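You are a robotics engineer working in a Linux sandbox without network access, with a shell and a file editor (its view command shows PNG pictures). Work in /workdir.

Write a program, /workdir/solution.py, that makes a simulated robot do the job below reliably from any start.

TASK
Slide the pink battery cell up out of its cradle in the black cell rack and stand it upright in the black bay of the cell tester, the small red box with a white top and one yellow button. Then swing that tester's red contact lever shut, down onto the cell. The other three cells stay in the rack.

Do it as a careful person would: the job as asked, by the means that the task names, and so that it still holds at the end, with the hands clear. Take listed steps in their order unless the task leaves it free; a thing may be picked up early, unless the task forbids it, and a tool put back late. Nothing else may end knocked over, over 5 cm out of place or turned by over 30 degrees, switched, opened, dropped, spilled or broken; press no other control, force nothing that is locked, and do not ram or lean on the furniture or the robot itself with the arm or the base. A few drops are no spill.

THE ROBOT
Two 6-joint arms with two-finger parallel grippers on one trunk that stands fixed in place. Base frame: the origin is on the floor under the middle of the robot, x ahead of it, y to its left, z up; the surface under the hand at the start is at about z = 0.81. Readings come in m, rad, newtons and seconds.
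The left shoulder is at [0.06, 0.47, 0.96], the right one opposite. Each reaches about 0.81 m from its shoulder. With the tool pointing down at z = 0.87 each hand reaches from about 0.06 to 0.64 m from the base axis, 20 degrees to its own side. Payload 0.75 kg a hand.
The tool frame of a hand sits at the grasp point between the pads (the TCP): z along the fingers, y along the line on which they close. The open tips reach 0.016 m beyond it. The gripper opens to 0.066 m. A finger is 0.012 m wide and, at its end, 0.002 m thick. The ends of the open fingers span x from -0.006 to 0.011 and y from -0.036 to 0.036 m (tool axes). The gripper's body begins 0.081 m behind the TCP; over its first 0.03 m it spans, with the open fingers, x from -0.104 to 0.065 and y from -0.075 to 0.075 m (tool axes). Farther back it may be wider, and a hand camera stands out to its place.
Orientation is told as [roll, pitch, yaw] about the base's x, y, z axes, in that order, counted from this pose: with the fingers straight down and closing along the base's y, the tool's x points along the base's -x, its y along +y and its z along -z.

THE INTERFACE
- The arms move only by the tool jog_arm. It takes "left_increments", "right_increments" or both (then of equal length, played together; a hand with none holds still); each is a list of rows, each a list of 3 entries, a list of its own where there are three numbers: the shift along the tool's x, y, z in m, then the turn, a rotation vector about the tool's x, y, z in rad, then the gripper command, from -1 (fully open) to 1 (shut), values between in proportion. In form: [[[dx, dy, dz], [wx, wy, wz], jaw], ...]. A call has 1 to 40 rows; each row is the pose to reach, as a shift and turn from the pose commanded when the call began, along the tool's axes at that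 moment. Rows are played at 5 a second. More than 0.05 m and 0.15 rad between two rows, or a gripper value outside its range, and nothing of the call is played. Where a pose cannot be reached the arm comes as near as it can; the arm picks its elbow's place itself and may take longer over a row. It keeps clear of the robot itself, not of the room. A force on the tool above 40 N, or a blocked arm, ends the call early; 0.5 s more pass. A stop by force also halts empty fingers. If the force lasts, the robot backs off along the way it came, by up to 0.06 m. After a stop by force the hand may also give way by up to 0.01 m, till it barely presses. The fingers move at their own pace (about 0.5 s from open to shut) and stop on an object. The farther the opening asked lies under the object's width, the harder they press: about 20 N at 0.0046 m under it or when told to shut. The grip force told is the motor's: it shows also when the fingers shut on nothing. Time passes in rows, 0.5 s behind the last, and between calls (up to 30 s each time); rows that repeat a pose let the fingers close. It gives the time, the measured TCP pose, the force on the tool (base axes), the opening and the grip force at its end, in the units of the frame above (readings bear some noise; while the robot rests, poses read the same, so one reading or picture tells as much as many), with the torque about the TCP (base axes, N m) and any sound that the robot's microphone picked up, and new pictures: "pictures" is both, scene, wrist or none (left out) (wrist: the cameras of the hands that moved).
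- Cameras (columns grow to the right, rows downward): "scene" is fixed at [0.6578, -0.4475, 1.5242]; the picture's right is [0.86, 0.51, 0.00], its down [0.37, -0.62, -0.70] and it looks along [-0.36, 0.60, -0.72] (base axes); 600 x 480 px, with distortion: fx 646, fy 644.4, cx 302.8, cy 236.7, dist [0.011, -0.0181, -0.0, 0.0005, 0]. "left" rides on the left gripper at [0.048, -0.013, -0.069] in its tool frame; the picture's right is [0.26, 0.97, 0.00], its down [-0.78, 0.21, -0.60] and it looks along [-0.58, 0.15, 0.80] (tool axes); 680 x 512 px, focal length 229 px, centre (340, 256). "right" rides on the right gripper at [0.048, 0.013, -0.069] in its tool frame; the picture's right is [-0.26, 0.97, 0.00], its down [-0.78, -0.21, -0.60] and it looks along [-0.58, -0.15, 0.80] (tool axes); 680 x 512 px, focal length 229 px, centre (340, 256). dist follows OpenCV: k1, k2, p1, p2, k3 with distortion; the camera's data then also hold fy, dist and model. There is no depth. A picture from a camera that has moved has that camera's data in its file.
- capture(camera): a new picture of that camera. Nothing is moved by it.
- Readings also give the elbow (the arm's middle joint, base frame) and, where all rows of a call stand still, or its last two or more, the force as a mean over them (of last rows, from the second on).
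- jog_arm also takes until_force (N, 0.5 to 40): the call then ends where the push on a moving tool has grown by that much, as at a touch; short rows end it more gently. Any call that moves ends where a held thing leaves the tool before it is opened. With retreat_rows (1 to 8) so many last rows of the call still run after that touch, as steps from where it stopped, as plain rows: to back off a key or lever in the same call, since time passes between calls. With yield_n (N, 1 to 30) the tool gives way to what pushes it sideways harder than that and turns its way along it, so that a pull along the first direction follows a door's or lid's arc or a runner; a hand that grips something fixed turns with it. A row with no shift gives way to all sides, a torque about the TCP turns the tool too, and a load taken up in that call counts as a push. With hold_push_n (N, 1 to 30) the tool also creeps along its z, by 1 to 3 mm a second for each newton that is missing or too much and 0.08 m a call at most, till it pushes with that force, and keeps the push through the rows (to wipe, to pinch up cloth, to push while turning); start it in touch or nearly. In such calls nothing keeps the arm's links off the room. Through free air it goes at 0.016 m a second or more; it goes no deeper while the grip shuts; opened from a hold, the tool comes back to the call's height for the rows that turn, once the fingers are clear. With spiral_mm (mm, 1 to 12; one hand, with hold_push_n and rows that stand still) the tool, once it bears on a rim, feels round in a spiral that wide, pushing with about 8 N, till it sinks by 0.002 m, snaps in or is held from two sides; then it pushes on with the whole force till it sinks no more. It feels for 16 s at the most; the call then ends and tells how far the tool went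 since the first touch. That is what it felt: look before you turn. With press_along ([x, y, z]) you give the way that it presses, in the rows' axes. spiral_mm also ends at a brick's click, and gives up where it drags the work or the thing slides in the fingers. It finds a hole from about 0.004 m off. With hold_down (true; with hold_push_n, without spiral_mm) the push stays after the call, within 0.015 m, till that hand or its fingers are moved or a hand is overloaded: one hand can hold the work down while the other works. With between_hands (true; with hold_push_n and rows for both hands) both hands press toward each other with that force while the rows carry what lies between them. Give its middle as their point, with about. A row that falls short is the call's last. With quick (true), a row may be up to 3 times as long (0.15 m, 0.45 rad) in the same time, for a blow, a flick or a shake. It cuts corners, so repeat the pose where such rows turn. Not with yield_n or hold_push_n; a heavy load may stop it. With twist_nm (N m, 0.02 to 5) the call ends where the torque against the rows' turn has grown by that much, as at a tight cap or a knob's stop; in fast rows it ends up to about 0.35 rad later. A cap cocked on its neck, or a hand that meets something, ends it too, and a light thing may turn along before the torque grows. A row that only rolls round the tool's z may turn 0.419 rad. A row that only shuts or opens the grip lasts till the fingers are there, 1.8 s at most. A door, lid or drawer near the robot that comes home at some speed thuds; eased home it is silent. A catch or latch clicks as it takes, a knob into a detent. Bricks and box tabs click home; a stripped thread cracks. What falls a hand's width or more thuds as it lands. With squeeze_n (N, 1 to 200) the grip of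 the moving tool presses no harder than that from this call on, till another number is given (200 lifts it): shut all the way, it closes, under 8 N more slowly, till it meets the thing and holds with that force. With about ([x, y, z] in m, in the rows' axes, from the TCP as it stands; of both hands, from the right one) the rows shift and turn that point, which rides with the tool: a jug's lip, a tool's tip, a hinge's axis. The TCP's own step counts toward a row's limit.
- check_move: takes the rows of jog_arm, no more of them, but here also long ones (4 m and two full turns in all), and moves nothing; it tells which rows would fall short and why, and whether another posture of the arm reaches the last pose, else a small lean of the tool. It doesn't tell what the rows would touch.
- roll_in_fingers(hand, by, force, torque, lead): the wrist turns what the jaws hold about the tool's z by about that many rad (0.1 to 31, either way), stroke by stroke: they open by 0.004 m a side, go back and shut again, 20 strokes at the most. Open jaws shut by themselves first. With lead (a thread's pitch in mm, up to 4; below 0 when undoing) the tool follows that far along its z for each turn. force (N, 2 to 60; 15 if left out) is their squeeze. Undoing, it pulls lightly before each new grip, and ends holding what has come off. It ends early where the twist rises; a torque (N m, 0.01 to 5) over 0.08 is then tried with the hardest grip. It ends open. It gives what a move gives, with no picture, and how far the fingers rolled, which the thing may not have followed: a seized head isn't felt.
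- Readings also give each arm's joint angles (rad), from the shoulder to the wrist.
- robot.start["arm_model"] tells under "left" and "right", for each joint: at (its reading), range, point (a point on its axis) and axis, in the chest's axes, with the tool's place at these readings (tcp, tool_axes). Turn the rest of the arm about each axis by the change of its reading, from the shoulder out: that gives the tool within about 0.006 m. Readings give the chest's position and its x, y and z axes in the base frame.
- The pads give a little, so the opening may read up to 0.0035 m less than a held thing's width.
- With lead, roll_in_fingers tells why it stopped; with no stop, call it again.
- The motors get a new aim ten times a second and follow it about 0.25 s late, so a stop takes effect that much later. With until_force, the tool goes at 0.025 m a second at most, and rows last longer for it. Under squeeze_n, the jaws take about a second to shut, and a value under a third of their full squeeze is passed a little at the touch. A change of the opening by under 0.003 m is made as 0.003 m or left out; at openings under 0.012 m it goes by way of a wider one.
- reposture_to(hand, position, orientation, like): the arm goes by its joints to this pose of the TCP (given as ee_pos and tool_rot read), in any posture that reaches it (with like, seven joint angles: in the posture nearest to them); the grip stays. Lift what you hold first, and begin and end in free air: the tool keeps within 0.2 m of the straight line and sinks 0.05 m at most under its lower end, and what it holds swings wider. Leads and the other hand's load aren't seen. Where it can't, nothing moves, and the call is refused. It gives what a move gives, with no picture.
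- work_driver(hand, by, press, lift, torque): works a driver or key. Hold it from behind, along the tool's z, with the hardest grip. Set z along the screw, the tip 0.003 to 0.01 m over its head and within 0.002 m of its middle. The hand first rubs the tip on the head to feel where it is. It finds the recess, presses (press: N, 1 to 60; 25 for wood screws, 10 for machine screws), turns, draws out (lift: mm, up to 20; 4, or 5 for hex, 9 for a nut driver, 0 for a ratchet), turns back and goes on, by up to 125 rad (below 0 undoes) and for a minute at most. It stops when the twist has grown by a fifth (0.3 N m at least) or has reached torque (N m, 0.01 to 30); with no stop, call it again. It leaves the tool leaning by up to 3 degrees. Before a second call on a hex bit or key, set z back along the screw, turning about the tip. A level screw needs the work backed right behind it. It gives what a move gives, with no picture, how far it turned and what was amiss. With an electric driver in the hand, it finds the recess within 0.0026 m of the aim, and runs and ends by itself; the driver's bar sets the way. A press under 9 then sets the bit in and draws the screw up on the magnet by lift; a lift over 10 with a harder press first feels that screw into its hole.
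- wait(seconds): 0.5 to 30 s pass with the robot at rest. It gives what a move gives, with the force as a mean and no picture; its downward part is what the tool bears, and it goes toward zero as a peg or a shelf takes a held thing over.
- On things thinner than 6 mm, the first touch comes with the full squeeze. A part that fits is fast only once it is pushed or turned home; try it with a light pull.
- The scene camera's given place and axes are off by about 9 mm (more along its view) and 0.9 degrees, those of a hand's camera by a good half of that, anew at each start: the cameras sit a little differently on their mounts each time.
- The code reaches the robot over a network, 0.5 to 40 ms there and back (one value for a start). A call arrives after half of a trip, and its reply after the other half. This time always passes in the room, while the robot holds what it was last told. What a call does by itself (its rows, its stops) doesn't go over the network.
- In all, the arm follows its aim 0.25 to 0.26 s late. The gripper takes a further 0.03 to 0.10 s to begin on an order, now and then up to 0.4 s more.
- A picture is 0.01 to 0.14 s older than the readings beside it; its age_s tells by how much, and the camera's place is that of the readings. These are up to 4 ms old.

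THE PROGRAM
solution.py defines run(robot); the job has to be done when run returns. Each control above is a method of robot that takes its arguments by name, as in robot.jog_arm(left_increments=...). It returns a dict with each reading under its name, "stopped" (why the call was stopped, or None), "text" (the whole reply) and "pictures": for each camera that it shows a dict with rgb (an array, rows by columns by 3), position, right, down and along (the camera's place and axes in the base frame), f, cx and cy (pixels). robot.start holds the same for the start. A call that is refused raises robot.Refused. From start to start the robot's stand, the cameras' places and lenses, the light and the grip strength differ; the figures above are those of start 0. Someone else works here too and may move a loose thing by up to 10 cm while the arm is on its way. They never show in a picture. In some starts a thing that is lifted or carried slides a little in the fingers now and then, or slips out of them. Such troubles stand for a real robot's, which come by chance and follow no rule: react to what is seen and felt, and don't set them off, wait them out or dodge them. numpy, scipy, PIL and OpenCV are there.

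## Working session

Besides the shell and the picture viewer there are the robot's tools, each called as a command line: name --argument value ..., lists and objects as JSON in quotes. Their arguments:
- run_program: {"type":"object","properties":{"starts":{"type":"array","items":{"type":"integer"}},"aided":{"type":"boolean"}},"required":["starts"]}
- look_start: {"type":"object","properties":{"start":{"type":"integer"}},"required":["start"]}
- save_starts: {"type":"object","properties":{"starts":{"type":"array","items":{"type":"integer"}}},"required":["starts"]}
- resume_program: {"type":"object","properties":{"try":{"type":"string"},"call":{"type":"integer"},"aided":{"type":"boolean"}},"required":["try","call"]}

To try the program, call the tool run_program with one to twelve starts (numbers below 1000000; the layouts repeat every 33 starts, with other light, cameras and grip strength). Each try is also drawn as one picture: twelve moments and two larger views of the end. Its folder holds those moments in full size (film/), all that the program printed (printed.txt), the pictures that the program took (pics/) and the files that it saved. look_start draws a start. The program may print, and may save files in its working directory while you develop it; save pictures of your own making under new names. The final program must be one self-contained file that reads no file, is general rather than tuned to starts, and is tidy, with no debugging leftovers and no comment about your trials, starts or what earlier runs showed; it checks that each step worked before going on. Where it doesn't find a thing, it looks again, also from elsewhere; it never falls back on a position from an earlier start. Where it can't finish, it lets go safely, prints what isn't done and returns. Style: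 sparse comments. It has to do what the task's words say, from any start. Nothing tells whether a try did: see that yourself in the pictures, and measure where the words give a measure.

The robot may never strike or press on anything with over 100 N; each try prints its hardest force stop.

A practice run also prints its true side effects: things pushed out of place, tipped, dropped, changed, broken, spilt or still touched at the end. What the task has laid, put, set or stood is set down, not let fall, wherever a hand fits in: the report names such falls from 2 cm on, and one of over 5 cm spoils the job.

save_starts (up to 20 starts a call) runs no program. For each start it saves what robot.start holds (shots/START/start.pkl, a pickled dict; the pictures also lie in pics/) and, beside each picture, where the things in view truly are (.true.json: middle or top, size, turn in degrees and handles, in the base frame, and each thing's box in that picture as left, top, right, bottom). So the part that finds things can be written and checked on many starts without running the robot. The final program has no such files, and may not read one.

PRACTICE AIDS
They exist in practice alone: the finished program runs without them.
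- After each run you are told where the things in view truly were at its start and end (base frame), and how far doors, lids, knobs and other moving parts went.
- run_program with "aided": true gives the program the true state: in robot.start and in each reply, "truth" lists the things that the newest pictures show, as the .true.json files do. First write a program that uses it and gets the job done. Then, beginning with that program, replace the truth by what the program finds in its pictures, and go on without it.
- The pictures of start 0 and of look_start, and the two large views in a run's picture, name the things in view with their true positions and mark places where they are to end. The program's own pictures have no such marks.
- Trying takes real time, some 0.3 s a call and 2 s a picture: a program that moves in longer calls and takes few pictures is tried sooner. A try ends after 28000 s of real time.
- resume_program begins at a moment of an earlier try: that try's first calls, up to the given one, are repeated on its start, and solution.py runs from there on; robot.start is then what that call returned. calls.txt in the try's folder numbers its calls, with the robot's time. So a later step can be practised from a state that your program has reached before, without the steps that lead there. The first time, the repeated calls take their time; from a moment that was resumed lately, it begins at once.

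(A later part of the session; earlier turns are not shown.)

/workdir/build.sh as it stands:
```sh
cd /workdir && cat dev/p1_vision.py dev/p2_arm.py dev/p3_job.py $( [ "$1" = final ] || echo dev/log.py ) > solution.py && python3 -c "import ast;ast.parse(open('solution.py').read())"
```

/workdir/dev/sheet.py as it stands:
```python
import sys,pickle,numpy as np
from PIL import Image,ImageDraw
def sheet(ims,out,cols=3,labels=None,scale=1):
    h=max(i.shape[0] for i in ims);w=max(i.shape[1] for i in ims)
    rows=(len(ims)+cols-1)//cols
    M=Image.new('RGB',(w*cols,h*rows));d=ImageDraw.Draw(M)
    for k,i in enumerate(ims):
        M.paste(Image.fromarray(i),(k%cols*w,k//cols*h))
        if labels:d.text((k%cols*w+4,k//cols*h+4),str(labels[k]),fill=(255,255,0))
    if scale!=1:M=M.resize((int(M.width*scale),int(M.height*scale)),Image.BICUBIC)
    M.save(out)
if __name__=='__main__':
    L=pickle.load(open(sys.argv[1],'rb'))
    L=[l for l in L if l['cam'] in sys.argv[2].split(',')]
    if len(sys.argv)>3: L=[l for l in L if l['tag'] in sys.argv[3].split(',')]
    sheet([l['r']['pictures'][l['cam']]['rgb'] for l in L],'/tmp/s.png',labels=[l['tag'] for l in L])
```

View /tmp/s.png

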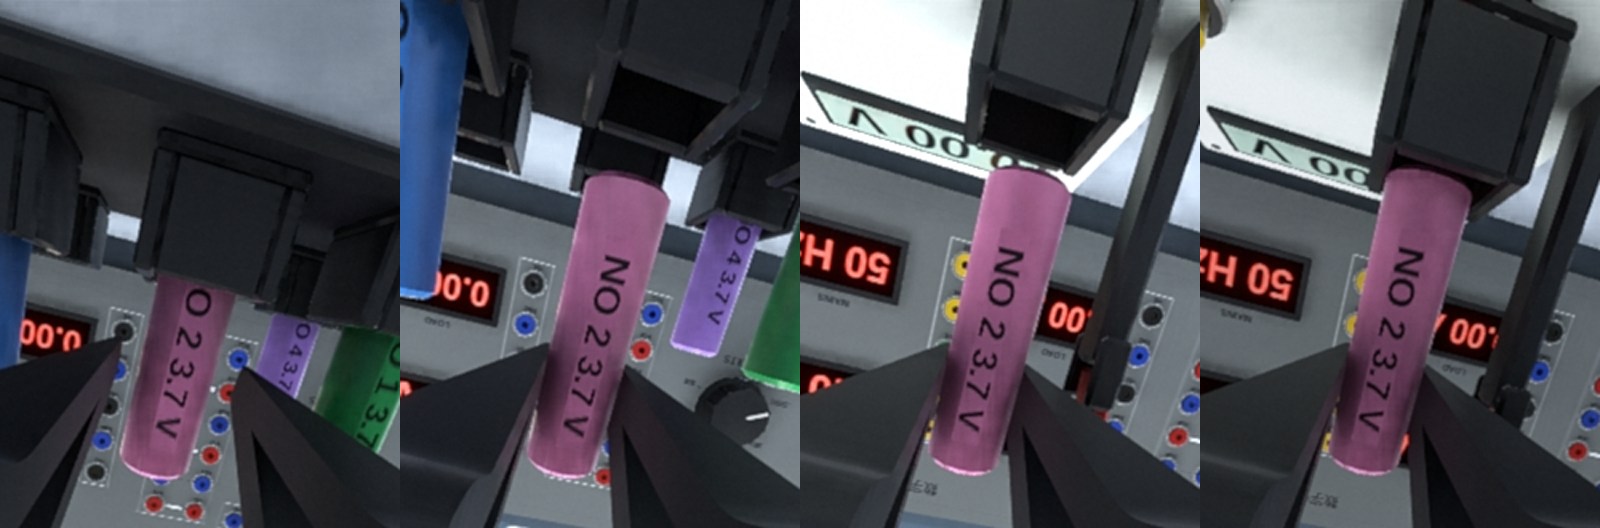

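```bash
cd /workdir/dev; ls; cat build.sh; cat p1_vision.py
```

```text
ba.py
dims.pkl
dims2.pkl
e1.py
e2.py
e3.py
e4.py
h1.py
h2.py
handfits.pkl
ik.py
j1.py
j2.py
j3.py
j4.py
j5.py
lib0.py
log.py
model.py
p1_vision.py
p2_arm.py
p3_job.py
plan1.py
scenefits.pkl
scenefits2.pkl
sheet.py
show.py
t1.py
t2.py
t3.py
t4.py
t5.py
t6.py
t7.py
t8.py
t9.py
tr.py
vis.py
"""Move the pink cell from the rack into the tester's bay, then shut the contact lever on it.

Things are modelled as convex solids whose outlines are fitted to the pictures. A fit from a hand
camera places the thing relative to that hand, which cancels the error of the arm's readings.
"""
import functools

import cv2
import numpy as np
from numpy.linalg import inv, norm
from scipy.spatial import ConvexHull
from scipy.spatial.transform import Rotation

DESK = 0.81
UP = np.array([0., 0., 1.])

# Sizes in m. The tester's and the rack's frames lie on the desk, the cell's at its foot.
CELL_RADIUS, CELL_LENGTH, BEVEL = 0.00918, 0.0645, 0.0012
BAY, BAY_RIM = np.array([-0.035, 0.028, 0.031]), 0.053
BUTTON = np.array([-0.03, -0.032, 0.037])
PIVOT, LEVER_LENGTH, LEVER_BACK = np.array([-0.035, 0.056, 0.099]), 0.0436, 0.0035
SEATS = [np.array([x, y, 0.0065]) for x in (-0.028, 0.028) for y in (-0.046, 0., 0.046)]
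CRADLE_RIM = 0.027

BLACK, WHITE, STEEL, GLASS = (25, 25, 27), (240, 240, 228), (130, 130, 130), (190, 215, 195)
PINK, YELLOW, RED, GREY = (200, 105, 160), (240, 205, 20), (170, 35, 35), (170, 172, 178)


class Failed(Exception):
    pass


# ---------------------------------------------------------------- geometry

def turn(rotvec):
    return Rotation.from_rotvec(rotvec).as_matrix()


def rotvec(R):
    return Rotation.from_matrix(R).as_rotvec()


def pose(R=np.eye(3), p=(0, 0, 0)):
    T = np.eye(4)
    T[:3, :3], T[:3, 3] = R, p
    return T


def shift(p):
    return pose(p=p)


def apply(T, P):
    return P @ T[:3, :3].T + T[:3, 3]


def angle_between(a, b):
    return np.degrees(np.arctan2(norm(np.cross(a, b)), np.dot(a, b)))


def hand_axes(heading, pitch):
    """Tool axes with the fingers raised by pitch from straight down, toward heading (degrees)."""
    return Rotation.from_euler('yz', [-pitch, heading], degrees=True).as_matrix() @ np.diag([-1., 1., -1.])


def box(x0, x1, y0, y1, z0, z1):
    return np.array([[x, y, z] for x in (x0, x1) for y in (y0, y1) for z in (z0, z1)])


def block(x, y, z0, z1):
    return box(-x, x, -y, y, z0, z1)


def lathe(*profile, n=32):
    a = np.arange(n) * 2 * np.pi / n
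    return np.vstack([np.c_[r * np.cos(a), r * np.sin(a), np.full(n, z)] for r, z in profile])


# ---------------------------------------------------------------- models

class Solid:
    """Convex part. Higher layers cover lower ones; without a colour it only hides what is behind."""

    def __init__(self, points, colour, layer, traced=True):
        self.points, self.colour, self.layer = points, colour, layer
        self.traced = traced and colour is not None


def cell_solid(foot=(0, 0, 0), colour=PINK, start=BEVEL):
    return Solid(lathe((CELL_RADIUS, start), (CELL_RADIUS, CELL_LENGTH - BEVEL)) + foot, colour, 4)


def seated_cell(foot, rim, colour=PINK):
    sunk = rim - foot[2]
    return [cell_solid(foot, colour, sunk + .003), Solid(lathe((.0105, sunk - .004), (.0105, sunk + .005)) + foot, None, 4.1)]


def tester_model():
    flat = np.array([1, 1, 0])
    post = np.vstack([block(.0043, .0034, .029, .094), block(.0052, .0025, .029, .094)])
    return [Solid(np.vstack([block(.0685, .057, .004, .0275), block(.0655, .06, .004, .0275)]), RED, 0, traced=False),
            Solid(block(.07, .06, .0287, .029), WHITE, 1),
            Solid(box(.0255, .0545, -.0432, .0432, .029, .0315), BLACK, 2),
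            Solid(box(.0288, .0512, -.0399, .0399, .0314, .0315), GLASS, 3),
            Solid(lathe((.0124, .029), (.0124, .0323)) + BUTTON * flat, STEEL, 3),
            Solid(lathe((.009, .0323), (.009, .0375), (.008, .0385)) + BUTTON * flat, YELLOW, 4),
            Solid(block(.01385, .0139, .029, .05285) + BAY * flat, BLACK, 4),
            Solid(post + PIVOT * flat, BLACK, 4),
            Solid(block(.0085, .005, -.007, .005) + PIVOT, None, 5),
            *(Solid(lathe((.0018, .029), (.0018, .0295), n=12) + [x, y, 0], STEEL, 2)
              for x in (-.0643, .0643) for y in (-.0539, .0539))]


def lever_frame(angle):
    return pose(turn([-np.radians(angle), 0, 0]), PIVOT)


def lever_solid(angle):
    return Solid(apply(lever_frame(angle), box(-.005, .005, -LEVER_LENGTH, -.005, -.0007, LEVER_BACK)), RED, 4)


def rack_model(cells):
    """cells: colour by seat number."""
    plate = np.vstack([block(.0497, .0697, .0019, .0031), block(.0487, .0687, .0004, .0039)])
    solids = [Solid(plate, BLACK, 0)] + [Solid(block(.0138, .0138, .004, .0267) + s * [1, 1, 0], BLACK, 1) for s in SEATS]
    for seat, colour in cells.items():
        solids += seated_cell(SEATS[seat], CRADLE_RIM, colour)
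    return solids


def finger_model(opening):
    tip = box(-.0009, .009, .0001, .0017, .016, .016)
    waist = box(-.0135, .0163, .0035, .0175, -.02, -.02)
    root = np.vstack([box(-.014, .017, .002, .018, -.018, -.018), box(-.022, .027, .004, .028, -.046, -.046),
                      box(-.022, .02, .005, .03, -.062, -.062)])
    solids = []
    for side in (-1, 1):
        solids += [Solid((np.vstack([tip, waist]) + [0, opening / 2, 0]) * [1, side, 1], BLACK, 8),
                   Solid((root + [0, opening / 2, 0]) * [1, side, 1], None, 9)]
    return solids


# ---------------------------------------------------------------- fitting outlines

class View:
    """A picture with its camera. T is the camera's pose; hidden marks pixels that show other things."""

    def __init__(self, picture):
        self.rgb = np.ascontiguousarray(picture['rgb'], np.float32)
        self.size = np.array(self.rgb.shape[1::-1])
        self.f = np.array([picture['f'], picture.get('fy', picture['f'])])
        self.centre = np.array([picture['cx'], picture['cy']]) - .5
        self.dist = np.array(picture.get('dist', np.zeros(5)), float)
        axes = Rotation.from_matrix(np.c_[picture['right'], picture['down'], picture['along']])
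        self.T = pose(axes.as_matrix(), picture['position'])
        self.hidden = np.zeros(self.rgb.shape[:2], bool)
        self.blurred = {}

    def project(self, T, points):
        P = apply(inv(self.T) @ T, points)
        q = P[..., :2] / np.maximum(P[..., 2:], 1e-3)
        r2 = np.minimum((q * q).sum(-1, keepdims=True), 1)
        return q * (1 + self.dist[0] * r2 + self.dist[1] * r2 * r2) * self.f + self.centre

    def depth(self, T, points):
        return apply(inv(self.T) @ T, points)[..., 2]

    def on_level(self, pixel, z):
        ray = self.T[:3, :3] @ np.r_[(pixel - self.centre) / self.f, 1]
        return self.T[:3, 3] + ray * (z - self.T[2, 3]) / min(ray[2], -1e-3)

    def colours(self, pixels, blur=0):
        if blur and blur not in self.blurred:
            self.blurred[blur] = cv2.GaussianBlur(self.rgb, (0, 0), blur)
        image, mode = (self.blurred[blur], cv2.INTER_NEAREST) if blur else (self.rgb, cv2.INTER_CUBIC)
        u, v = np.moveaxis(np.float32(pixels), -1, 0)
        return cv2.remap(image, np.ascontiguousarray(u), np.ascontiguousarray(v), mode, borderMode=cv2.BORDER_REPLICATE)

    def lookup(self, image, pixels):
        u, v = np.clip(np.round(pixels).astype(int), 0, self.size - 1).T
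        return image[v, u]

    def draw(self, solids, T):
        """Which solid each pixel shows, the corners of each one's outline, and the drawing order."""
        eye = (inv(T) @ self.T)[:2, 3]
        order = sorted(range(len(solids)), key=lambda i: (solids[i].layer, -norm(solids[i].points[:, :2].mean(0) - eye)))
        label = np.full(self.hidden.shape, -1, np.int32)
        corners = {}
        for i in order:
            points = solids[i].points[self.depth(T, solids[i].points) > .004]
            if len(points) > 3:
                pixels = self.project(T, points)
                hull = cv2.convexHull(np.float32(pixels), returnPoints=False).ravel()
                cv2.fillConvexPoly(label, np.int32(np.round(pixels[hull] * 16)), i, shift=4)
                corners[i] = points[hull]
        return label, corners, np.argsort(order)

    def hide(self, solids, T, margin=4):
        covered = np.uint8(self.draw(solids, T)[0] >= 0)
        self.hidden = self.hidden | (cv2.dilate(covered, np.ones((2 * margin + 1,) * 2, np.uint8)) > 0)

    def blobs(self, hues, saturation):
        """Pixels of each patch of that colour, largest first, with the colour cast taken out."""
        cast = np.median(self.rgb[self.rgb.min(2) > np.percentile(self.rgb.min(2), 70) - 1], 0)
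        hsv = cv2.cvtColor(np.float32(self.soft_colours() / cast), cv2.COLOR_RGB2HSV)
        mask = (hsv[..., 0] > hues[0]) & (hsv[..., 0] < hues[1]) & (hsv[..., 1] > saturation) & (hsv[..., 2] > .25)
        mask = cv2.morphologyEx(np.uint8(mask), cv2.MORPH_OPEN, np.ones((2, 2), np.uint8))
        _, label, stats, _ = cv2.connectedComponentsWithStats(mask)
        ranked = 1 + np.argsort(-stats[1:, cv2.CC_STAT_AREA])
        return [np.argwhere(label == i)[:, ::-1] for i in ranked[:40] if stats[i, cv2.CC_STAT_AREA] >= 12]

    def soft_colours(self):
        return cv2.GaussianBlur(self.rgb, (0, 0), .7)


def colour_step(inner, outer):
    """Change of colour from outside to inside an outline. Against an unknown ground only hue is relied on."""
    inner = np.array(inner, float)
    if outer is None:
        outer = np.full(3, inner.mean()) if np.ptp(inner) > 60 else GREY
    return inner - outer


def outline(view, solids, T, gap=3.):
    """Visible outline samples: points, pixels, outward normals, expected colour steps; None if too few."""
    label, corners, rank = view.draw(solids, T)
    found = []
    for i, V in corners.items():
        if not solids[i].traced:
            continue
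        pixels, depth = view.project(T, V), view.depth(T, V)
        sides = np.roll(pixels, -1, 0) - pixels
        length = norm(sides, axis=1) + 1e-9
        start = np.cumsum(length) - length
        s = np.arange(gap / 2, min(length.sum(), 6000), gap)
        a = np.searchsorted(start, s, 'right') - 1
        b = (a + 1) % len(V)
        t = (s - start[a]) / length[a]
        t = (t * depth[a] / (t * depth[a] + (1 - t) * depth[b]))[:, None]
        X = V[a] * (1 - t) + V[b] * t
        x = view.project(T, X)
        n = sides[a, ::-1] * [1, -1] / length[a, None]
        n *= np.sign(((x - pixels.mean(0)) * n).sum(1))[:, None]
        behind = view.lookup(label, x + 2.7 * n)
        ok = (x > 5).all(1) & (x < view.size - 6).all(1) & ~view.lookup(view.hidden, x)
        ok &= (view.lookup(label, x - 1.7 * n) == i) & (view.lookup(label, x + 1.6 * n) == behind)
        for j in np.unique(behind[ok]):
            if j >= 0 and (rank[j] >= rank[i] or solids[j].colour in (None, solids[i].colour)):
                continue
            use = ok & (behind == j)
            step = colour_step(solids[i].colour, solids[j].colour if j >= 0 else None)
            found.append(np.c_[X[use], x[use], n[use], np.tile(step, (use.sum(), 1))])
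    return np.split(np.vstack(found), [3, 5, 7], 1) if sum(map(len, found)) >= 12 else None


def find_edges(view, x, n, step, reach):
    """For each sample the nearest clear edge along its normal, and how far it is to be trusted."""
    s = np.arange(-reach - 1.5, reach + 1.6, .5)
    line = x[:, None] + s[:, None] * n[:, None]
    profile = sum(view.colours(line + k * n[:, None, ::-1] * [-1, 1]) for k in (-1, 0, 1)) / 3
    change, s = profile[:, :-4] - profile[:, 4:], s[2:-2]
    g = norm(change, axis=2)
    g *= (change * step[:, None]).sum(2) > -.3 * g * norm(step, axis=1)[:, None]
    peak = (g[:, 1:-1] >= g[:, :-2]) & (g[:, 1:-1] > g[:, 2:])
    merit = peak * np.sqrt(g[:, 1:-1]) * np.exp(-.5 * (s[1:-1] / reach) ** 2)
    k = merit.argmax(1) + 1
    before, top, after = (g[np.arange(len(x)), k + d] for d in (-1, 0, 1))
    offset = s[k] + np.clip(.25 * (before - after) / np.minimum(before - 2 * top + after, -1e-6), -.5, .5)
    return x + offset[:, None] * n, np.clip((top - 8) / 30, 0, 1) * (merit.max(1) > 0)


def refine(view, solids, T, prior, doubt, reaches=(6, 4, 3, 2, 2)):
    """Pose that puts the outline on the edges, and the share of the outline that then lies on one.

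    doubt: how far the pose may lie from prior, as three shifts and three turns in the model's axes.
    """
    stiffness = 1 / np.square(doubt)
    share = 0
    for reach in reaches:
        samples = outline(view, solids, T)
        if samples is None:
            return T, 0
        X, x, n, step = samples
        edges, trust = find_edges(view, x, n, step, reach)
        for i in range(4):
            miss = ((view.project(T, X) - edges) * n).sum(1)
            moved = [view.project(T @ pose(turn(d[3:]), d[:3]), X) for d in np.eye(6) * 1e-5]
            J = (((moved - edges) * n).sum(2) - miss).T / 1e-5
            scale = max(.4, reach / (2 + 1.5 * i))
            w = trust / (1 + (miss / scale) ** 2) ** 2 / (2 * scale) ** 2
            D = inv(prior) @ T
            pull = stiffness * np.r_[D[:3, 3], rotvec(D[:3, :3])]
            d = -np.linalg.solve(J.T @ (J * w[:, None]) + np.diag(stiffness), J.T @ (w * miss) + pull)
            T = T @ pose(turn(d[3:]), d[:3])
        share = np.sum((np.abs(miss) < .8) & (trust > .15)) / max(len(miss), 70)
    return T, share


def match(view, samples, T, moves, width):
    """How well the colours on both sides of the outline agree, for each move (shift, turn) of the model."""
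    X, _, n, step = (a[::max(1, len(a) // 150)] for a in samples)
    middle = samples[0].mean(0)
    x = view.project(T, (X - middle) @ turn(moves[:, 3:]).transpose(0, 2, 1) + middle + moves[:, None, :3])
    change = view.colours(x - width * n, width / 2) - view.colours(x + width * n, width / 2)
    return np.clip(1.5 * (change * step).sum(2) / (step * step).sum(1), -1, 1).mean(1)


def search(view, solids, T, doubt):
    """Random search round T that narrows down on the best matches."""
    samples = outline(view, solids, T)
    if samples is None:
        return T
    rng = np.random.default_rng(0)
    pixels = max(doubt[:3]) * view.f[0] / np.median(view.depth(T, samples[0]))
    best = np.zeros((1, 6))
    for part, count in ((1, 1500), (.4, 800), (.2, 800), (.1, 500)):
        spread = np.multiply(doubt, [part] * 3 + [max(part, .3)] * 3)
        moves = np.vstack([best, best[rng.integers(len(best), size=count)] + rng.normal(size=(count, 6)) * spread])
        score = match(view, samples, T, moves, int(np.clip(pixels * part * .4, 2, 9)))
        best = moves[np.argsort(-score)[:int(40 * part) + 4]]
    middle = samples[0].mean(0)
    return T @ pose(turn(best[0, 3:]), middle + best[0, :3]) @ shift(-middle)


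def fit(view, solids, guess, doubt):
    """The better of a fit from the guess and, unless that is plainly right, one from a search round it."""
    best = refine(view, solids, guess, guess, doubt)
    if best[1] < .8:
        best = max(best, refine(view, solids, search(view, solids, guess, doubt), guess, doubt), key=lambda f: f[1])
    return best


# ---------------------------------------------------------------- finding things

FOUND = .6
ROUGH = [.01, .01, .01, .04, .04, .06]


def locate(view, patches, area, variants):
    """Look for a model on the desk round coloured patches of about that area.

    variants: (solids, the patch's place in them). Gives the pose and the variant's number, or None.
    """
    trials = []
    moves = np.array([[x, y, 0, 0, 0, 0] for x in np.linspace(-.008, .008, 5) for y in np.linspace(-.008, .008, 5)])
    for patch in patches:
        spot = view.on_level(patch.mean(0), DESK + variants[0][1][2])
        scale = view.f[0] / view.depth(np.eye(4), spot)
        if not (.25 < spot[0] < .68 and abs(spot[1]) < .6 and .15 < len(patch) / (area * scale ** 2) < 2.5):
            continue
        for number, (solids, place) in enumerate(variants):
            for heading in np.radians(np.arange(0, 360, 12)):
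                T = pose(turn(heading * UP), spot) @ shift(-place)
                samples = outline(view, solids, T, gap=4)
                if samples is not None:
                    score = match(view, samples, T, moves, int(np.clip(.005 * scale, 2, 9)))
                    trials.append((score.max(), T @ shift(moves[score.argmax(), :3]), number))
    trials.sort(key=lambda t: -t[0])
    fits = [(*fit(view, variants[number][0], T, ROUGH), number) for _, T, number in trials[:4]]
    T, share, number = max(fits, key=lambda f: f[1], default=(None, 0, 0))
    return (T, number) if share > FOUND else None


def pink_patches(view):
    return view.blobs((302, 348), .2)


class Tester:
    name = 'cell tester'

    def __init__(self):
        self.T, self.solids = None, tester_model()

    def find(self, view):
        found = locate(view, view.blobs((38, 68), .45), 3e-4, [(self.solids, BUTTON)])
        if found:
            self.T = found[0]
        return bool(found)

    def obstacles(self):
        post = [box(-.0085, .0085, -.005, .005, z, z) + PIVOT for z in np.arange(-.008, .008, .004)]
        lever = [box(-.005, .005, -.0034, .0075, z, z) + PIVOT for z in np.arange(0, .046, .004)]
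        foot = [box(-.0052, .0052, -.0034, .0034, z, z) + PIVOT for z in np.arange(-.07, 0, .005)]
        top = [[x, y, .04] for x in np.linspace(-.07, .07, 8) for y in np.linspace(-.06, .06, 7)]
        return apply(self.T, np.vstack(post + lever + foot + [top]))


class Rack:
    name = 'rack with the pink cell'

    def __init__(self):
        self.T, self.solids, self.seat, self.cells = None, None, None, {}

    def find(self, view):
        # The rack looks the same from both sides, so one row of seats covers all cases.
        variants = [(rack_model({seat: PINK}), SEATS[seat] + .042 * UP) for seat in range(3)]
        found = locate(view, pink_patches(view), 7e-4, variants)
        if not found:
            return False
        self.T, self.seat = found
        self.cells = {self.seat: PINK}
        for seat in set(range(len(SEATS))) - {self.seat}:
            self.solids = rack_model(self.cells)
            side = view.project(self.T, SEATS[seat] + np.linspace(.04, .056, 9)[:, None] * UP)
            colour = tuple(np.median(view.colours(side[None])[0], 0).tolist())
            samples = outline(view, [cell_solid(SEATS[seat], colour, .03)], self.T) if np.ptp(colour) > 60 else None
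            if samples is not None and match(view, samples, self.T, np.zeros((1, 6)), 2)[0] > .4:
                self.cells[seat] = colour
        self.solids = rack_model(self.cells)
        return True

    def obstacles(self):
        cell = lathe(*((CELL_RADIUS, z) for z in np.linspace(.02, CELL_LENGTH, 8)), n=12)
        cradles = [block(.014, .014, CRADLE_RIM, CRADLE_RIM) + s * [1, 1, 0] for s in SEATS]
        return apply(self.T, np.vstack([cell + SEATS[s] for s in self.cells if s != self.seat] + cradles))cat: build.sh: No such file or directory
```

```bash
cd /workdir/dev; cat p2_arm.py
```

```text
# ---------------------------------------------------------------- arms

JOINTS = [0, 1, 3, 4, 5, 6]
SLACK = np.array([5, 42, 18, 5.5, 8.5, 6]) * 1e-3
WIDE = 0.066


def between(A, B, parts):
    spin = rotvec(B[:3, :3] @ A[:3, :3].T)
    return [pose(turn(spin * t) @ A[:3, :3], A[:3, 3] + t * (B[:3, 3] - A[:3, 3])) for t in np.arange(1, parts + 1) / parts]


def steps(A, B, length, angle):
    D = inv(A) @ B
    return between(A, B, int(max(norm(D[:3, 3]) / length, norm(rotvec(D[:3, :3])) / angle)) + 1)


class Arm:
    """Each joint stops short of its aim by its sag and half its slack, so moves aim that much beyond."""

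    def __init__(self, robot, side):
        self.robot, self.side, self.outward = robot, side, 1 if side == 'left' else -1
        model = robot.start['arm_model'][side]
        chest = pose(np.transpose(robot.start['chest axes']), robot.start['chest position'])
        self.zero, self.limits, points, axes = (np.array([model[k][j] for j in JOINTS]) for k in ('at', 'range', 'point', 'axis'))
        self.points, self.axes = apply(chest, points), axes / norm(axes, axis=1)[:, None] @ chest[:3, :3].T
        self.tool = chest @ pose(Rotation.from_matrix(np.transpose(model['tool_axes'])).as_matrix(), model['tcp'])
        self.read(robot.start)
        self.aim, self.sag = self.T, np.zeros(6)
        self.jaw, self.mount = WIDE, None

    def read(self, reply):
        R = Rotation.from_euler('xyz', reply[self.side + '_tool_rot']).as_matrix() @ hand_axes(0, 0)
        self.T = pose(R, reply[self.side + '_ee_pos'])
        self.opening = reply[self.side + '_opening']
        self.q = self.inverse(self.T, np.array(reply[self.side + '_joint angles'])[JOINTS])[0]

    def forward(self, q):
        """The tool's pose, and a point on each joint's axis with its direction."""
        T, points, axes = np.eye(4), [], []
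        for R, point, axis in zip(turn(self.axes * (q - self.zero)[:, None]), self.points, self.axes):
            points.append(apply(T, point))
            axes.append(T[:3, :3] @ axis)
            T = T @ pose(R, point - R @ point)
        return T @ self.tool, np.array(points), np.array(axes)

    def inverse(self, goal, q):
        """Joint angles near q for that pose, and whether they reach it."""
        for _ in range(25):
            T, points, axes = self.forward(q)
            miss = np.r_[goal[:3, 3] - T[:3, 3], .2 * rotvec(goal[:3, :3] @ T[:3, :3].T)]
            if norm(miss) < 1e-5:
                return q, True
            J = np.c_[np.cross(axes, T[:3, 3] - points), .2 * axes].T
            d = np.linalg.solve(J.T @ J + 1e-5 * np.eye(6), J.T @ miss)
            q = np.clip(q + d / max(1, np.abs(d).max() / .4), *self.limits.T)
        return q, False

    def play(self, aims):
        """Send the poses as rows. Gives the reason if the robot stopped short."""
        rows = [self.aim]
        for aim in aims:
            rows += steps(rows[-1], aim, .045, .14)
        for i in range(1, len(rows), 40):
            increments = [[D[:3, 3].tolist(), rotvec(D[:3, :3]).tolist(), 1 - 2 * self.jaw / WIDE]
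                          for D in inv(rows[i - 1]) @ rows[i:i + 40]]
            reply = self.robot.jog_arm(**{self.side + '_increments': increments})
            self.read(reply)
            if reply['stopped']:
                self.aim = self.forward(self.q + self.sag)[0]
                return reply['stopped']
        self.aim = aims[-1]

    def move(self, *goals, pace=.025, free=True):
        """Go through the poses in straight lines, pace m a row. Unless free, the hand may be touching something."""
        path, start = [self.q], self.T
        for goal in goals:
            for T in steps(start, goal, pace, 4 * pace):
                q, reached = self.inverse(T, path[-1])
                if not reached:
                    raise Failed(f'the {self.side} arm cannot reach {np.round(goal[:3, 3], 3)}')
                path.append(q)
            start = goal
        path = np.array(path)
        resting = np.clip(self.inverse(self.aim, self.q)[0] - self.q - self.sag, -.3 * SLACK, .3 * SLACK)
        leads = self.sag + np.where(np.ptp(path, axis=0) > 1e-3, np.sign(np.diff(path, axis=0)) * SLACK / 2, resting)
        stopped = self.play([self.forward(q)[0] for q in (path[0] + leads[0], *(path[1:] + leads), path[-1] + leads[-1])])
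        if free and not stopped:
            self.sag += .5 * (path[-1] - self.q) * (np.abs(path[-1] - path[0]) > .004)
        return stopped

    def nudge(self, offset):
        """Shift the aim without turning it, which keeps the wrist steady."""
        return self.play([shift(offset) @ self.aim])

    def go(self, *goals, within=.002, pace=.025):
        """Move through free air and correct until the hand is that near the last pose."""
        for _ in range(4):
            stopped = self.move(*goals, pace=pace)
            if stopped:
                raise Failed(f'the {self.side} arm was stopped: {stopped}')
            goals = goals[-1:]
            D = inv(goals[0]) @ self.T
            if max(norm(D[:3, 3]), .06 * norm(rotvec(D[:3, :3]))) < within:
                break

    def grip(self, opening):
        self.jaw = opening
        self.play([self.aim] * 3)

    def look(self):
        """A picture from the hand. The open fingers' place in it tells how the camera sits on its mount."""
        view = View(self.robot.capture(camera=self.side)['pictures'][self.side])
        fingers = finger_model(self.opening)
        if self.mount is None and self.opening > .03:
            seen, share = fit(view, fingers, self.T, [.005] * 3 + [.006] * 3)
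            if share > FOUND:
                self.mount = inv(seen) @ view.T
        if self.mount is not None:
            view.T = self.T @ self.mount
        view.hide(fingers, self.T)
        return view

    def strain(self, T):
        """0 in an easy posture, 1 where the elbow or the wrist is nearly straight or the shoulder near its stop."""
        q, reached = self.inverse(T, np.array([.8, .6, 1.5, -1.3, .9, 1.7]))
        return norm(np.maximum([(1.35 - q[2]) / .5, (.7 - q[4]) / .35, (q[1] - .9) / .25], 0)) if reached else np.inf
```

```bash
cd /workdir/dev; cat p3_job.py; cat log.py; cat show.py; cat tr.py
```

```text
# ---------------------------------------------------------------- stances

PINCH, GRIP_HEIGHT = np.array([.003, 0, .008]), .046
FINGERTIP = np.array([.004, 0, .011])
GRASP_OPENING, RELEASE_OPENING = .031, .022
HEADINGS, PITCHES = np.arange(-40, 41, 4), (54, 58, 62, 66, 70)
DEPTH = BAY_RIM - BAY[2]


def standing(T, point, heading, back=0., up=0.):
    """Upright frame at a point of a thing, facing the heading, then moved back and up."""
    R = turn(np.cross(UP, T[:3, 2])) @ turn(np.radians(heading) * UP)
    return pose(R, apply(T, point)) @ shift([-back, 0, up])


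def hand_on(pitch, point=PINCH, height=GRIP_HEIGHT):
    """The tool's pose in an upright frame, with that point of the tool at that height."""
    R = hand_axes(0, pitch)
    return pose(R, height * UP - R @ point)


def lever_push(angle, gap=0.):
    """Where the fingertip lies on the lever's back, in the tester's frame."""
    return apply(lever_frame(angle), np.array([0, -.035, LEVER_BACK + .0065 + gap]))


@functools.lru_cache
def hand_planes(opening):
    parts = [s.points for s in finger_model(opening)] + [box(-.104, .065, -.075, .075, -.14, -.081)]
    return [ConvexHull(points).equations for points in parts]


def crowding(T, opening, obstacles):
    """0 where the hand has room, 1 where it all but touches something."""
    local = apply(inv(T), obstacles)
    gap = min((local @ E[:, :3].T + E[:, 3]).max(1).min() for E in hand_planes(opening))
    return max(.006 - gap, 0) / .005


def best_heading(arm, hands, opening, obstacles):
    """Cost and heading of the easiest stance; hands gives the poses that a heading calls for."""
    def cost(heading):
        poses = hands(heading)
        return (max(map(arm.strain, poses)) ** 2 + max(crowding(T, opening, obstacles) for T in poses) ** 2
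                + (heading / 80) ** 2)
    return min((cost(heading), heading) for heading in HEADINGS)


# ---------------------------------------------------------------- the job

class Job:
    def __init__(self, robot):
        self.robot = robot
        self.arms = [Arm(robot, 'left'), Arm(robot, 'right')]
        self.tester, self.rack = Tester(), Rack()
        self.arm = None
        self.held = None

    def obstacles(self):
        return np.vstack([self.tester.obstacles(), self.rack.obstacles()])

    def bay_stance(self, arm, hand):
        return best_heading(arm, lambda h: [standing(self.tester.T, BAY, h, up=up) @ hand for up in (0, DEPTH)],
                            2 * CELL_RADIUS - .002, self.obstacles())

    def plan_transfer(self):
        """The arm, its pose on the cell and its heading at the rack that suit both rack and bay best."""
        plans = []
        for arm in self.arms:
            for pitch in PITCHES:
                hand = hand_on(pitch)
                cost, heading = best_heading(arm, lambda h: [standing(self.rack.T, SEATS[self.rack.seat], h) @ hand],
                                             GRASP_OPENING, self.obstacles())
                cost += self.bay_stance(arm, hand)[0] + ((pitch - 60) / 30) ** 2 + .1 * (arm is not self.arm)
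                plans.append((cost, arm, hand, heading))
        cost, *plan = min(plans, key=lambda p: p[0])
        if np.isinf(cost):
            raise Failed('no arm reaches both the rack and the bay')
        return plan

    def park(self, arm):
        if arm.T[1, 3] * arm.outward < .34 or arm.T[0, 3] > .38:
            high = pose(arm.T[:3, :3], [min(arm.T[0, 3], .42), arm.T[1, 3], max(arm.T[2, 3], 1.02)])
            arm.go(high, pose(hand_axes(0, 25), [.32, .38 * arm.outward, 1.07]), within=.03)

    def use(self, arm):
        if arm is not self.arm:
            for other in self.arms:
                if other is not arm:
                    self.park(other)
            self.arm = arm

    def look(self):
        view = self.arm.look()
        if self.held is not None:
            T, share = fit(view, [cell_solid()], self.arm.T @ self.held, [.004, .001, .006, .02, .08, .001])
            if share < FOUND:
                raise Failed('the cell is no longer in the fingers')
            self.held = inv(self.arm.T) @ T
            view.hide([cell_solid()], T)
        return view

    def follow(self, thing, view):
        """Fit the thing anew. Gives how far it is from where it was thought to be."""
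        before = thing.T
        T, share = fit(view, thing.solids, before, ROUGH)
        if share > FOUND:
            thing.T = T
        elif not thing.find(view):
            return np.inf
        return norm(thing.T[:3, 3] - before[:3, 3])

    def survey(self):
        views = [View(self.robot.start['pictures']['scene'])] + [arm.look() for arm in self.arms]
        for thing in (self.tester, self.rack):
            if not any(thing.find(view) for view in views):
                raise Failed(f'the {thing.name} was not found')

    def overlook(self, arm, spot):
        self.use(arm)
        arm.go(standing(shift(spot), np.zeros(3), -8 * arm.outward, .1, .14) @ hand_on(36, height=0), within=.02)
        return self.look()

    def take_cell(self):
        rack = self.rack
        for _ in range(5):
            arm = self.plan_transfer()[0]
            arm.jaw = .04
            view = self.overlook(arm, apply(rack.T, SEATS[rack.seat] + GRIP_HEIGHT * UP))
            self.tester.find(view)
            if not rack.find(view):
                continue
            arm, hand, heading = self.plan_transfer()
            print(arm.side, heading, np.degrees(np.arccos(-hand[2, 2])))
            if arm is not self.arm:
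                continue

            def at(back=0., up=0.):
                return standing(rack.T, SEATS[rack.seat], heading, back, up) @ hand

            for back, up, opening, leeway in ((.065, .05, .04, .04), (.03, 0, GRASP_OPENING, .012), (0, 0, GRASP_OPENING, .006)):
                arm.jaw = opening
                arm.go(at(back, up), pace=.008 + back / 4)
                if self.follow(rack, self.look()) > leeway:
                    break
            else:
                arm.go(at(), within=.0012, pace=.008)
                arm.grip(0)
                if not .013 < arm.opening < .021:
                    raise Failed('the fingers missed the cell')
                for up in (.012, .034):
                    arm.move(at(up=up), pace=.004, free=False)
                self.held = inv(hand)
                return
        raise Failed('the cell could not be reached')

    def foot(self, heading):
        """The held cell's foot from the middle of the bay's rim."""
        return (self.arm.T @ self.held)[:3, 3] - apply(self.tester.T, BAY + DEPTH * UP)

    def place_cell(self):
        arm, tester = self.arm, self.tester
        self.follow(tester, self.look())
        heading = self.bay_stance(arm, inv(self.held))[1]
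        print('bay heading', heading)

        def at(back=0., up=0.):
            return standing(tester.T, BAY + DEPTH * UP, heading, back, up) @ inv(self.held)

        away = arm.T @ self.held @ shift([-.05, 0, .015]) @ inv(self.held)
        arm.go(away, at(.06, .012), within=.01, pace=.015)
        self.follow(tester, self.look())
        arm.go(at(.025, .012), pace=.01)
        self.follow(tester, self.look())
        arm.go(at(0, .006), within=.004, pace=.006)
        self.follow(tester, self.look())
        up = tester.T[:3, 2]
        pressed = 0
        for _ in range(40):
            foot = self.foot(heading)
            height = foot @ up
            miss = foot - height * up
            print('   foot', foot * 1e3, 'pressed %.1f' % (pressed * 1e3))
            if height < -.004 or pressed > .008:
                break
            sink = .0015 if height > .003 or height < 0 or norm(miss) < .0006 else 0
            arm.nudge(-miss - sink * up)
            pressed = max(pressed + sink + self.foot(heading) @ up - height, 0) * (height < .002)
        self.look()
        if height > -.004:
            raise Failed('rim')
        arm.move(shift(-(DEPTH + height + .001) * up) @ arm.T, pace=.003, free=False)
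        print('   foot', self.foot(heading) * 1e3)
        arm.look()
        arm.grip(RELEASE_OPENING)
        self.held = None
        hand = inv(standing(tester.T, BAY, heading)) @ arm.T
        arm.go(standing(tester.T, BAY, heading, .04, .005) @ hand, within=.005, pace=.008)
        self.follow(tester, self.look())

    def shut_lever(self):
        tester = self.tester
        plans = []
        for arm in self.arms:
            for pitch in PITCHES:
                hand = hand_on(pitch, FINGERTIP, 0)
                cost, heading = best_heading(arm, lambda h: [standing(tester.T, lever_push(a), h) @ hand for a in (90, 0)],
                                             0, self.rack.obstacles())
                plans.append((cost + ((pitch - 60) / 30) ** 2 + .5 * (arm is not self.arm), arm, hand, heading))
        cost, arm, hand, heading = min(plans, key=lambda p: p[0])
        print('lever', arm.side, heading, np.degrees(np.arccos(-hand[2, 2])), cost)
        if arm is not self.arm:
            tester.find(self.overlook(arm, apply(tester.T, PIVOT * [1, 1, .5])))

        def at(angle, gap=0., back=0., up=0.):
            return standing(tester.T, lever_push(angle, gap), heading, back, up) @ hand

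        arm.jaw = 0
        arm.go(at(95, .008, .05, -.02), within=.004)
        self.follow(tester, self.look())
        arm.go(at(95, .008, .02), at(95, .008), pace=.01)
        self.look()
        for a, b in ((95, 60), (60, 30), (30, 10), (10, 0)):
            arm.move(*(at(x) for x in np.linspace(a, b, 5)), pace=.004, free=False)
            self.look()
        for _ in range(4):
            arm.nudge(-.004 * UP)
            self.look()
        arm.move(at(0, .015), at(0, .015, .05), pace=.008, free=False)
        self.follow(tester, self.look())
        self.park(arm)


def run(robot):
    job = Job(robot)
    try:
        job.survey()
        job.take_cell()
        job.place_cell()
        job.shut_lever()
    except Failed as problem:
        print('Not done:', problem)


# ---- development logging
import pickle, sys
np.set_printoptions(precision=1, suppress=True, linewidth=170)
LOG = []


def note(tag, view=None, **kw):
    LOG.append(dict(tag=tag, view=None if view is None else dict(T=view.T.copy(), n=view.n, hidden=np.packbits(view.hidden)), **kw))


class Tap:
    def __init__(self, robot):
        self._r, self.start, self.Refused = robot, robot.start, robot.Refused
        self.calls = [('start', {}, robot.start)]

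    def __getattr__(self, name):
        def call(**kw):
            r = getattr(self._r, name)(**kw)
            for p in r.get('pictures', {}).values():
                p['n'] = len(self.calls)
            self.calls.append((name, kw, r))
            if r.get('stopped'):
                print('  STOP', len(self.calls) - 1, r['stopped'])
            for line in r['text'].split('\n'):
                if 'sound' in line.lower() or 'heard' in line.lower():
                    print('  SOUND', len(self.calls) - 1, line)
            return r
        return call


_init = View.__init__
def _view(self, picture):
    _init(self, picture)
    self.n = picture.get('n', 0)
View.__init__ = _view

_run = run
def run(robot):
    global TAP
    TAP = Tap(robot)
    try:
        _run(TAP)
    finally:
        pickle.dump(dict(calls=TAP.calls, notes=LOG), open('log.pkl', 'wb'))


_fit = fit
def fit(view, solids, guess, doubt):
    T, share = _fit(view, solids, guess, doubt)
    if 'TAP' in globals() and sys._getframe(1).f_code.co_name not in ('locate', '<listcomp>'):
        note('fit', view, solids=[(s.points, s.colour, s.layer, s.traced) for s in solids], T=T, share=share, guess=guess, doubt=doubt)
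        D = inv(guess) @ T
        print(view.n, 'fit', len(solids), '%.2f' % share, D[:3, 3] * 1e3, np.degrees(rotvec(D[:3, :3])))
    return T, share


_move = Arm.move
def move(self, *goals, **kw):
    r = _move(self, *goals, **kw)
    g = goals[-1]
    print(len(TAP.calls) - 1, 'move', self.side[0], g[:3, 3] * 1e3, 'err', (self.T[:3, 3] - g[:3, 3]) * 1e3, '%.1f deg' % np.degrees(norm(rotvec(self.T[:3, :3] @ g[:3, :3].T))),
          'F', TAP.calls[-1][2].get(self.side + '_force'), 'q %.2f %.2f' % (self.q[2], self.q[4]))
    return r
Arm.move = move
import sys,pickle,numpy as np,cv2
sys.path.insert(0,'/workdir/dev')
from p1_vision import *
from sheet import sheet
def load(run):
    import glob
    return pickle.load(open(glob.glob(f'/workdir/runs/{run}*/log.pkl')[0],'rb'))
def pic(L,n):
    return list(L['calls'][n][2]['pictures'].values())[0]
def over(L,note,scale=1,crop=None):
    v=View(pic(L,note['view']['n']));v.T=note['view']['T']
    v.hidden=np.unpackbits(note['view']['hidden']).reshape(v.hidden.shape)>0
    im=np.uint8(v.rgb)
    if scale!=1: im=cv2.resize(im,None,fx=scale,fy=scale,interpolation=cv2.INTER_CUBIC)
    s=outline(v,[Solid(*a) for a in note['solids']],note['T'])
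    if s is not None:
        for x in s[1]: cv2.circle(im,tuple(int(c) for c in np.round((x+.5)*scale-.5)),0 if scale<2 else 1,(0,255,0),-1)
    return im
if __name__=='__main__':
    L=load(sys.argv[1])
    caps=[i for i,c in enumerate(L['calls']) if c[0]=='capture']
    print(caps)
    ns=[int(a) for a in sys.argv[2].split(',')] if len(sys.argv)>2 and sys.argv[2]!='all' else caps
    ims=[]
    for n in ns:
        im=pic(L,n)['rgb'].copy()
        for nt in L['notes']:
            if nt['view'] and nt['view']['n']==n and 'solids' in nt:
                o=over(L,nt);m=(o==[0,255,0]).all(2);im[m]=o[m]
        ims.append(im[:330,100:620] if len(sys.argv)<=3 else im)
    sheet(ims,'/tmp/s.png',cols=3,labels=ns)
import sys;sys.path.insert(0,'/workdir/dev')
from show import *
np.set_printoptions(precision=1,suppress=True,linewidth=200)
L=load(sys.argv[1])
for i,(name,kw,rep) in enumerate(L['calls']):
    if name=='capture' and 'truth' in rep:
        t=rep['truth'];o=str(i)
        cells=[x for x in t if x['name']=='battery cell']
        if cells:
            c=min(cells,key=lambda x:min(np.hypot(x['centre'][0]-y['centre'][0],x['centre'][1]-y['centre'][1]) if y is not x else 9 for y in cells)*0-(x['centre'][2]>.852)*9+(x is not cells[0]))
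            o+=' cell %s yaw %s tilt %s'%(c['centre'],c['yaw'],c['tilt'])
        for x in t:
            if x['name'] in('cell rack','cell tester'):o+=' %s %s %s'%(x['name'][5:],x['centre'],x['yaw'])
            if x['name'].endswith('contact lever'):o+=' lever %s'%x['now']
        N=[n for n in L['notes'] if n['view'] and n['view']['n']==i]
        c=[n for n in N if len(n['solids'])==1];b=[n for n in N if len(n['solids'])==13]
        if c and b:
            D=inv(b[0]['T']@shift(BAY))@c[0]['T'];o+=' | foot %s mid %s'%(D[:3,3]*1e3,apply(D,np.array([0,0,.03225]))*1e3)
        print(o)
```

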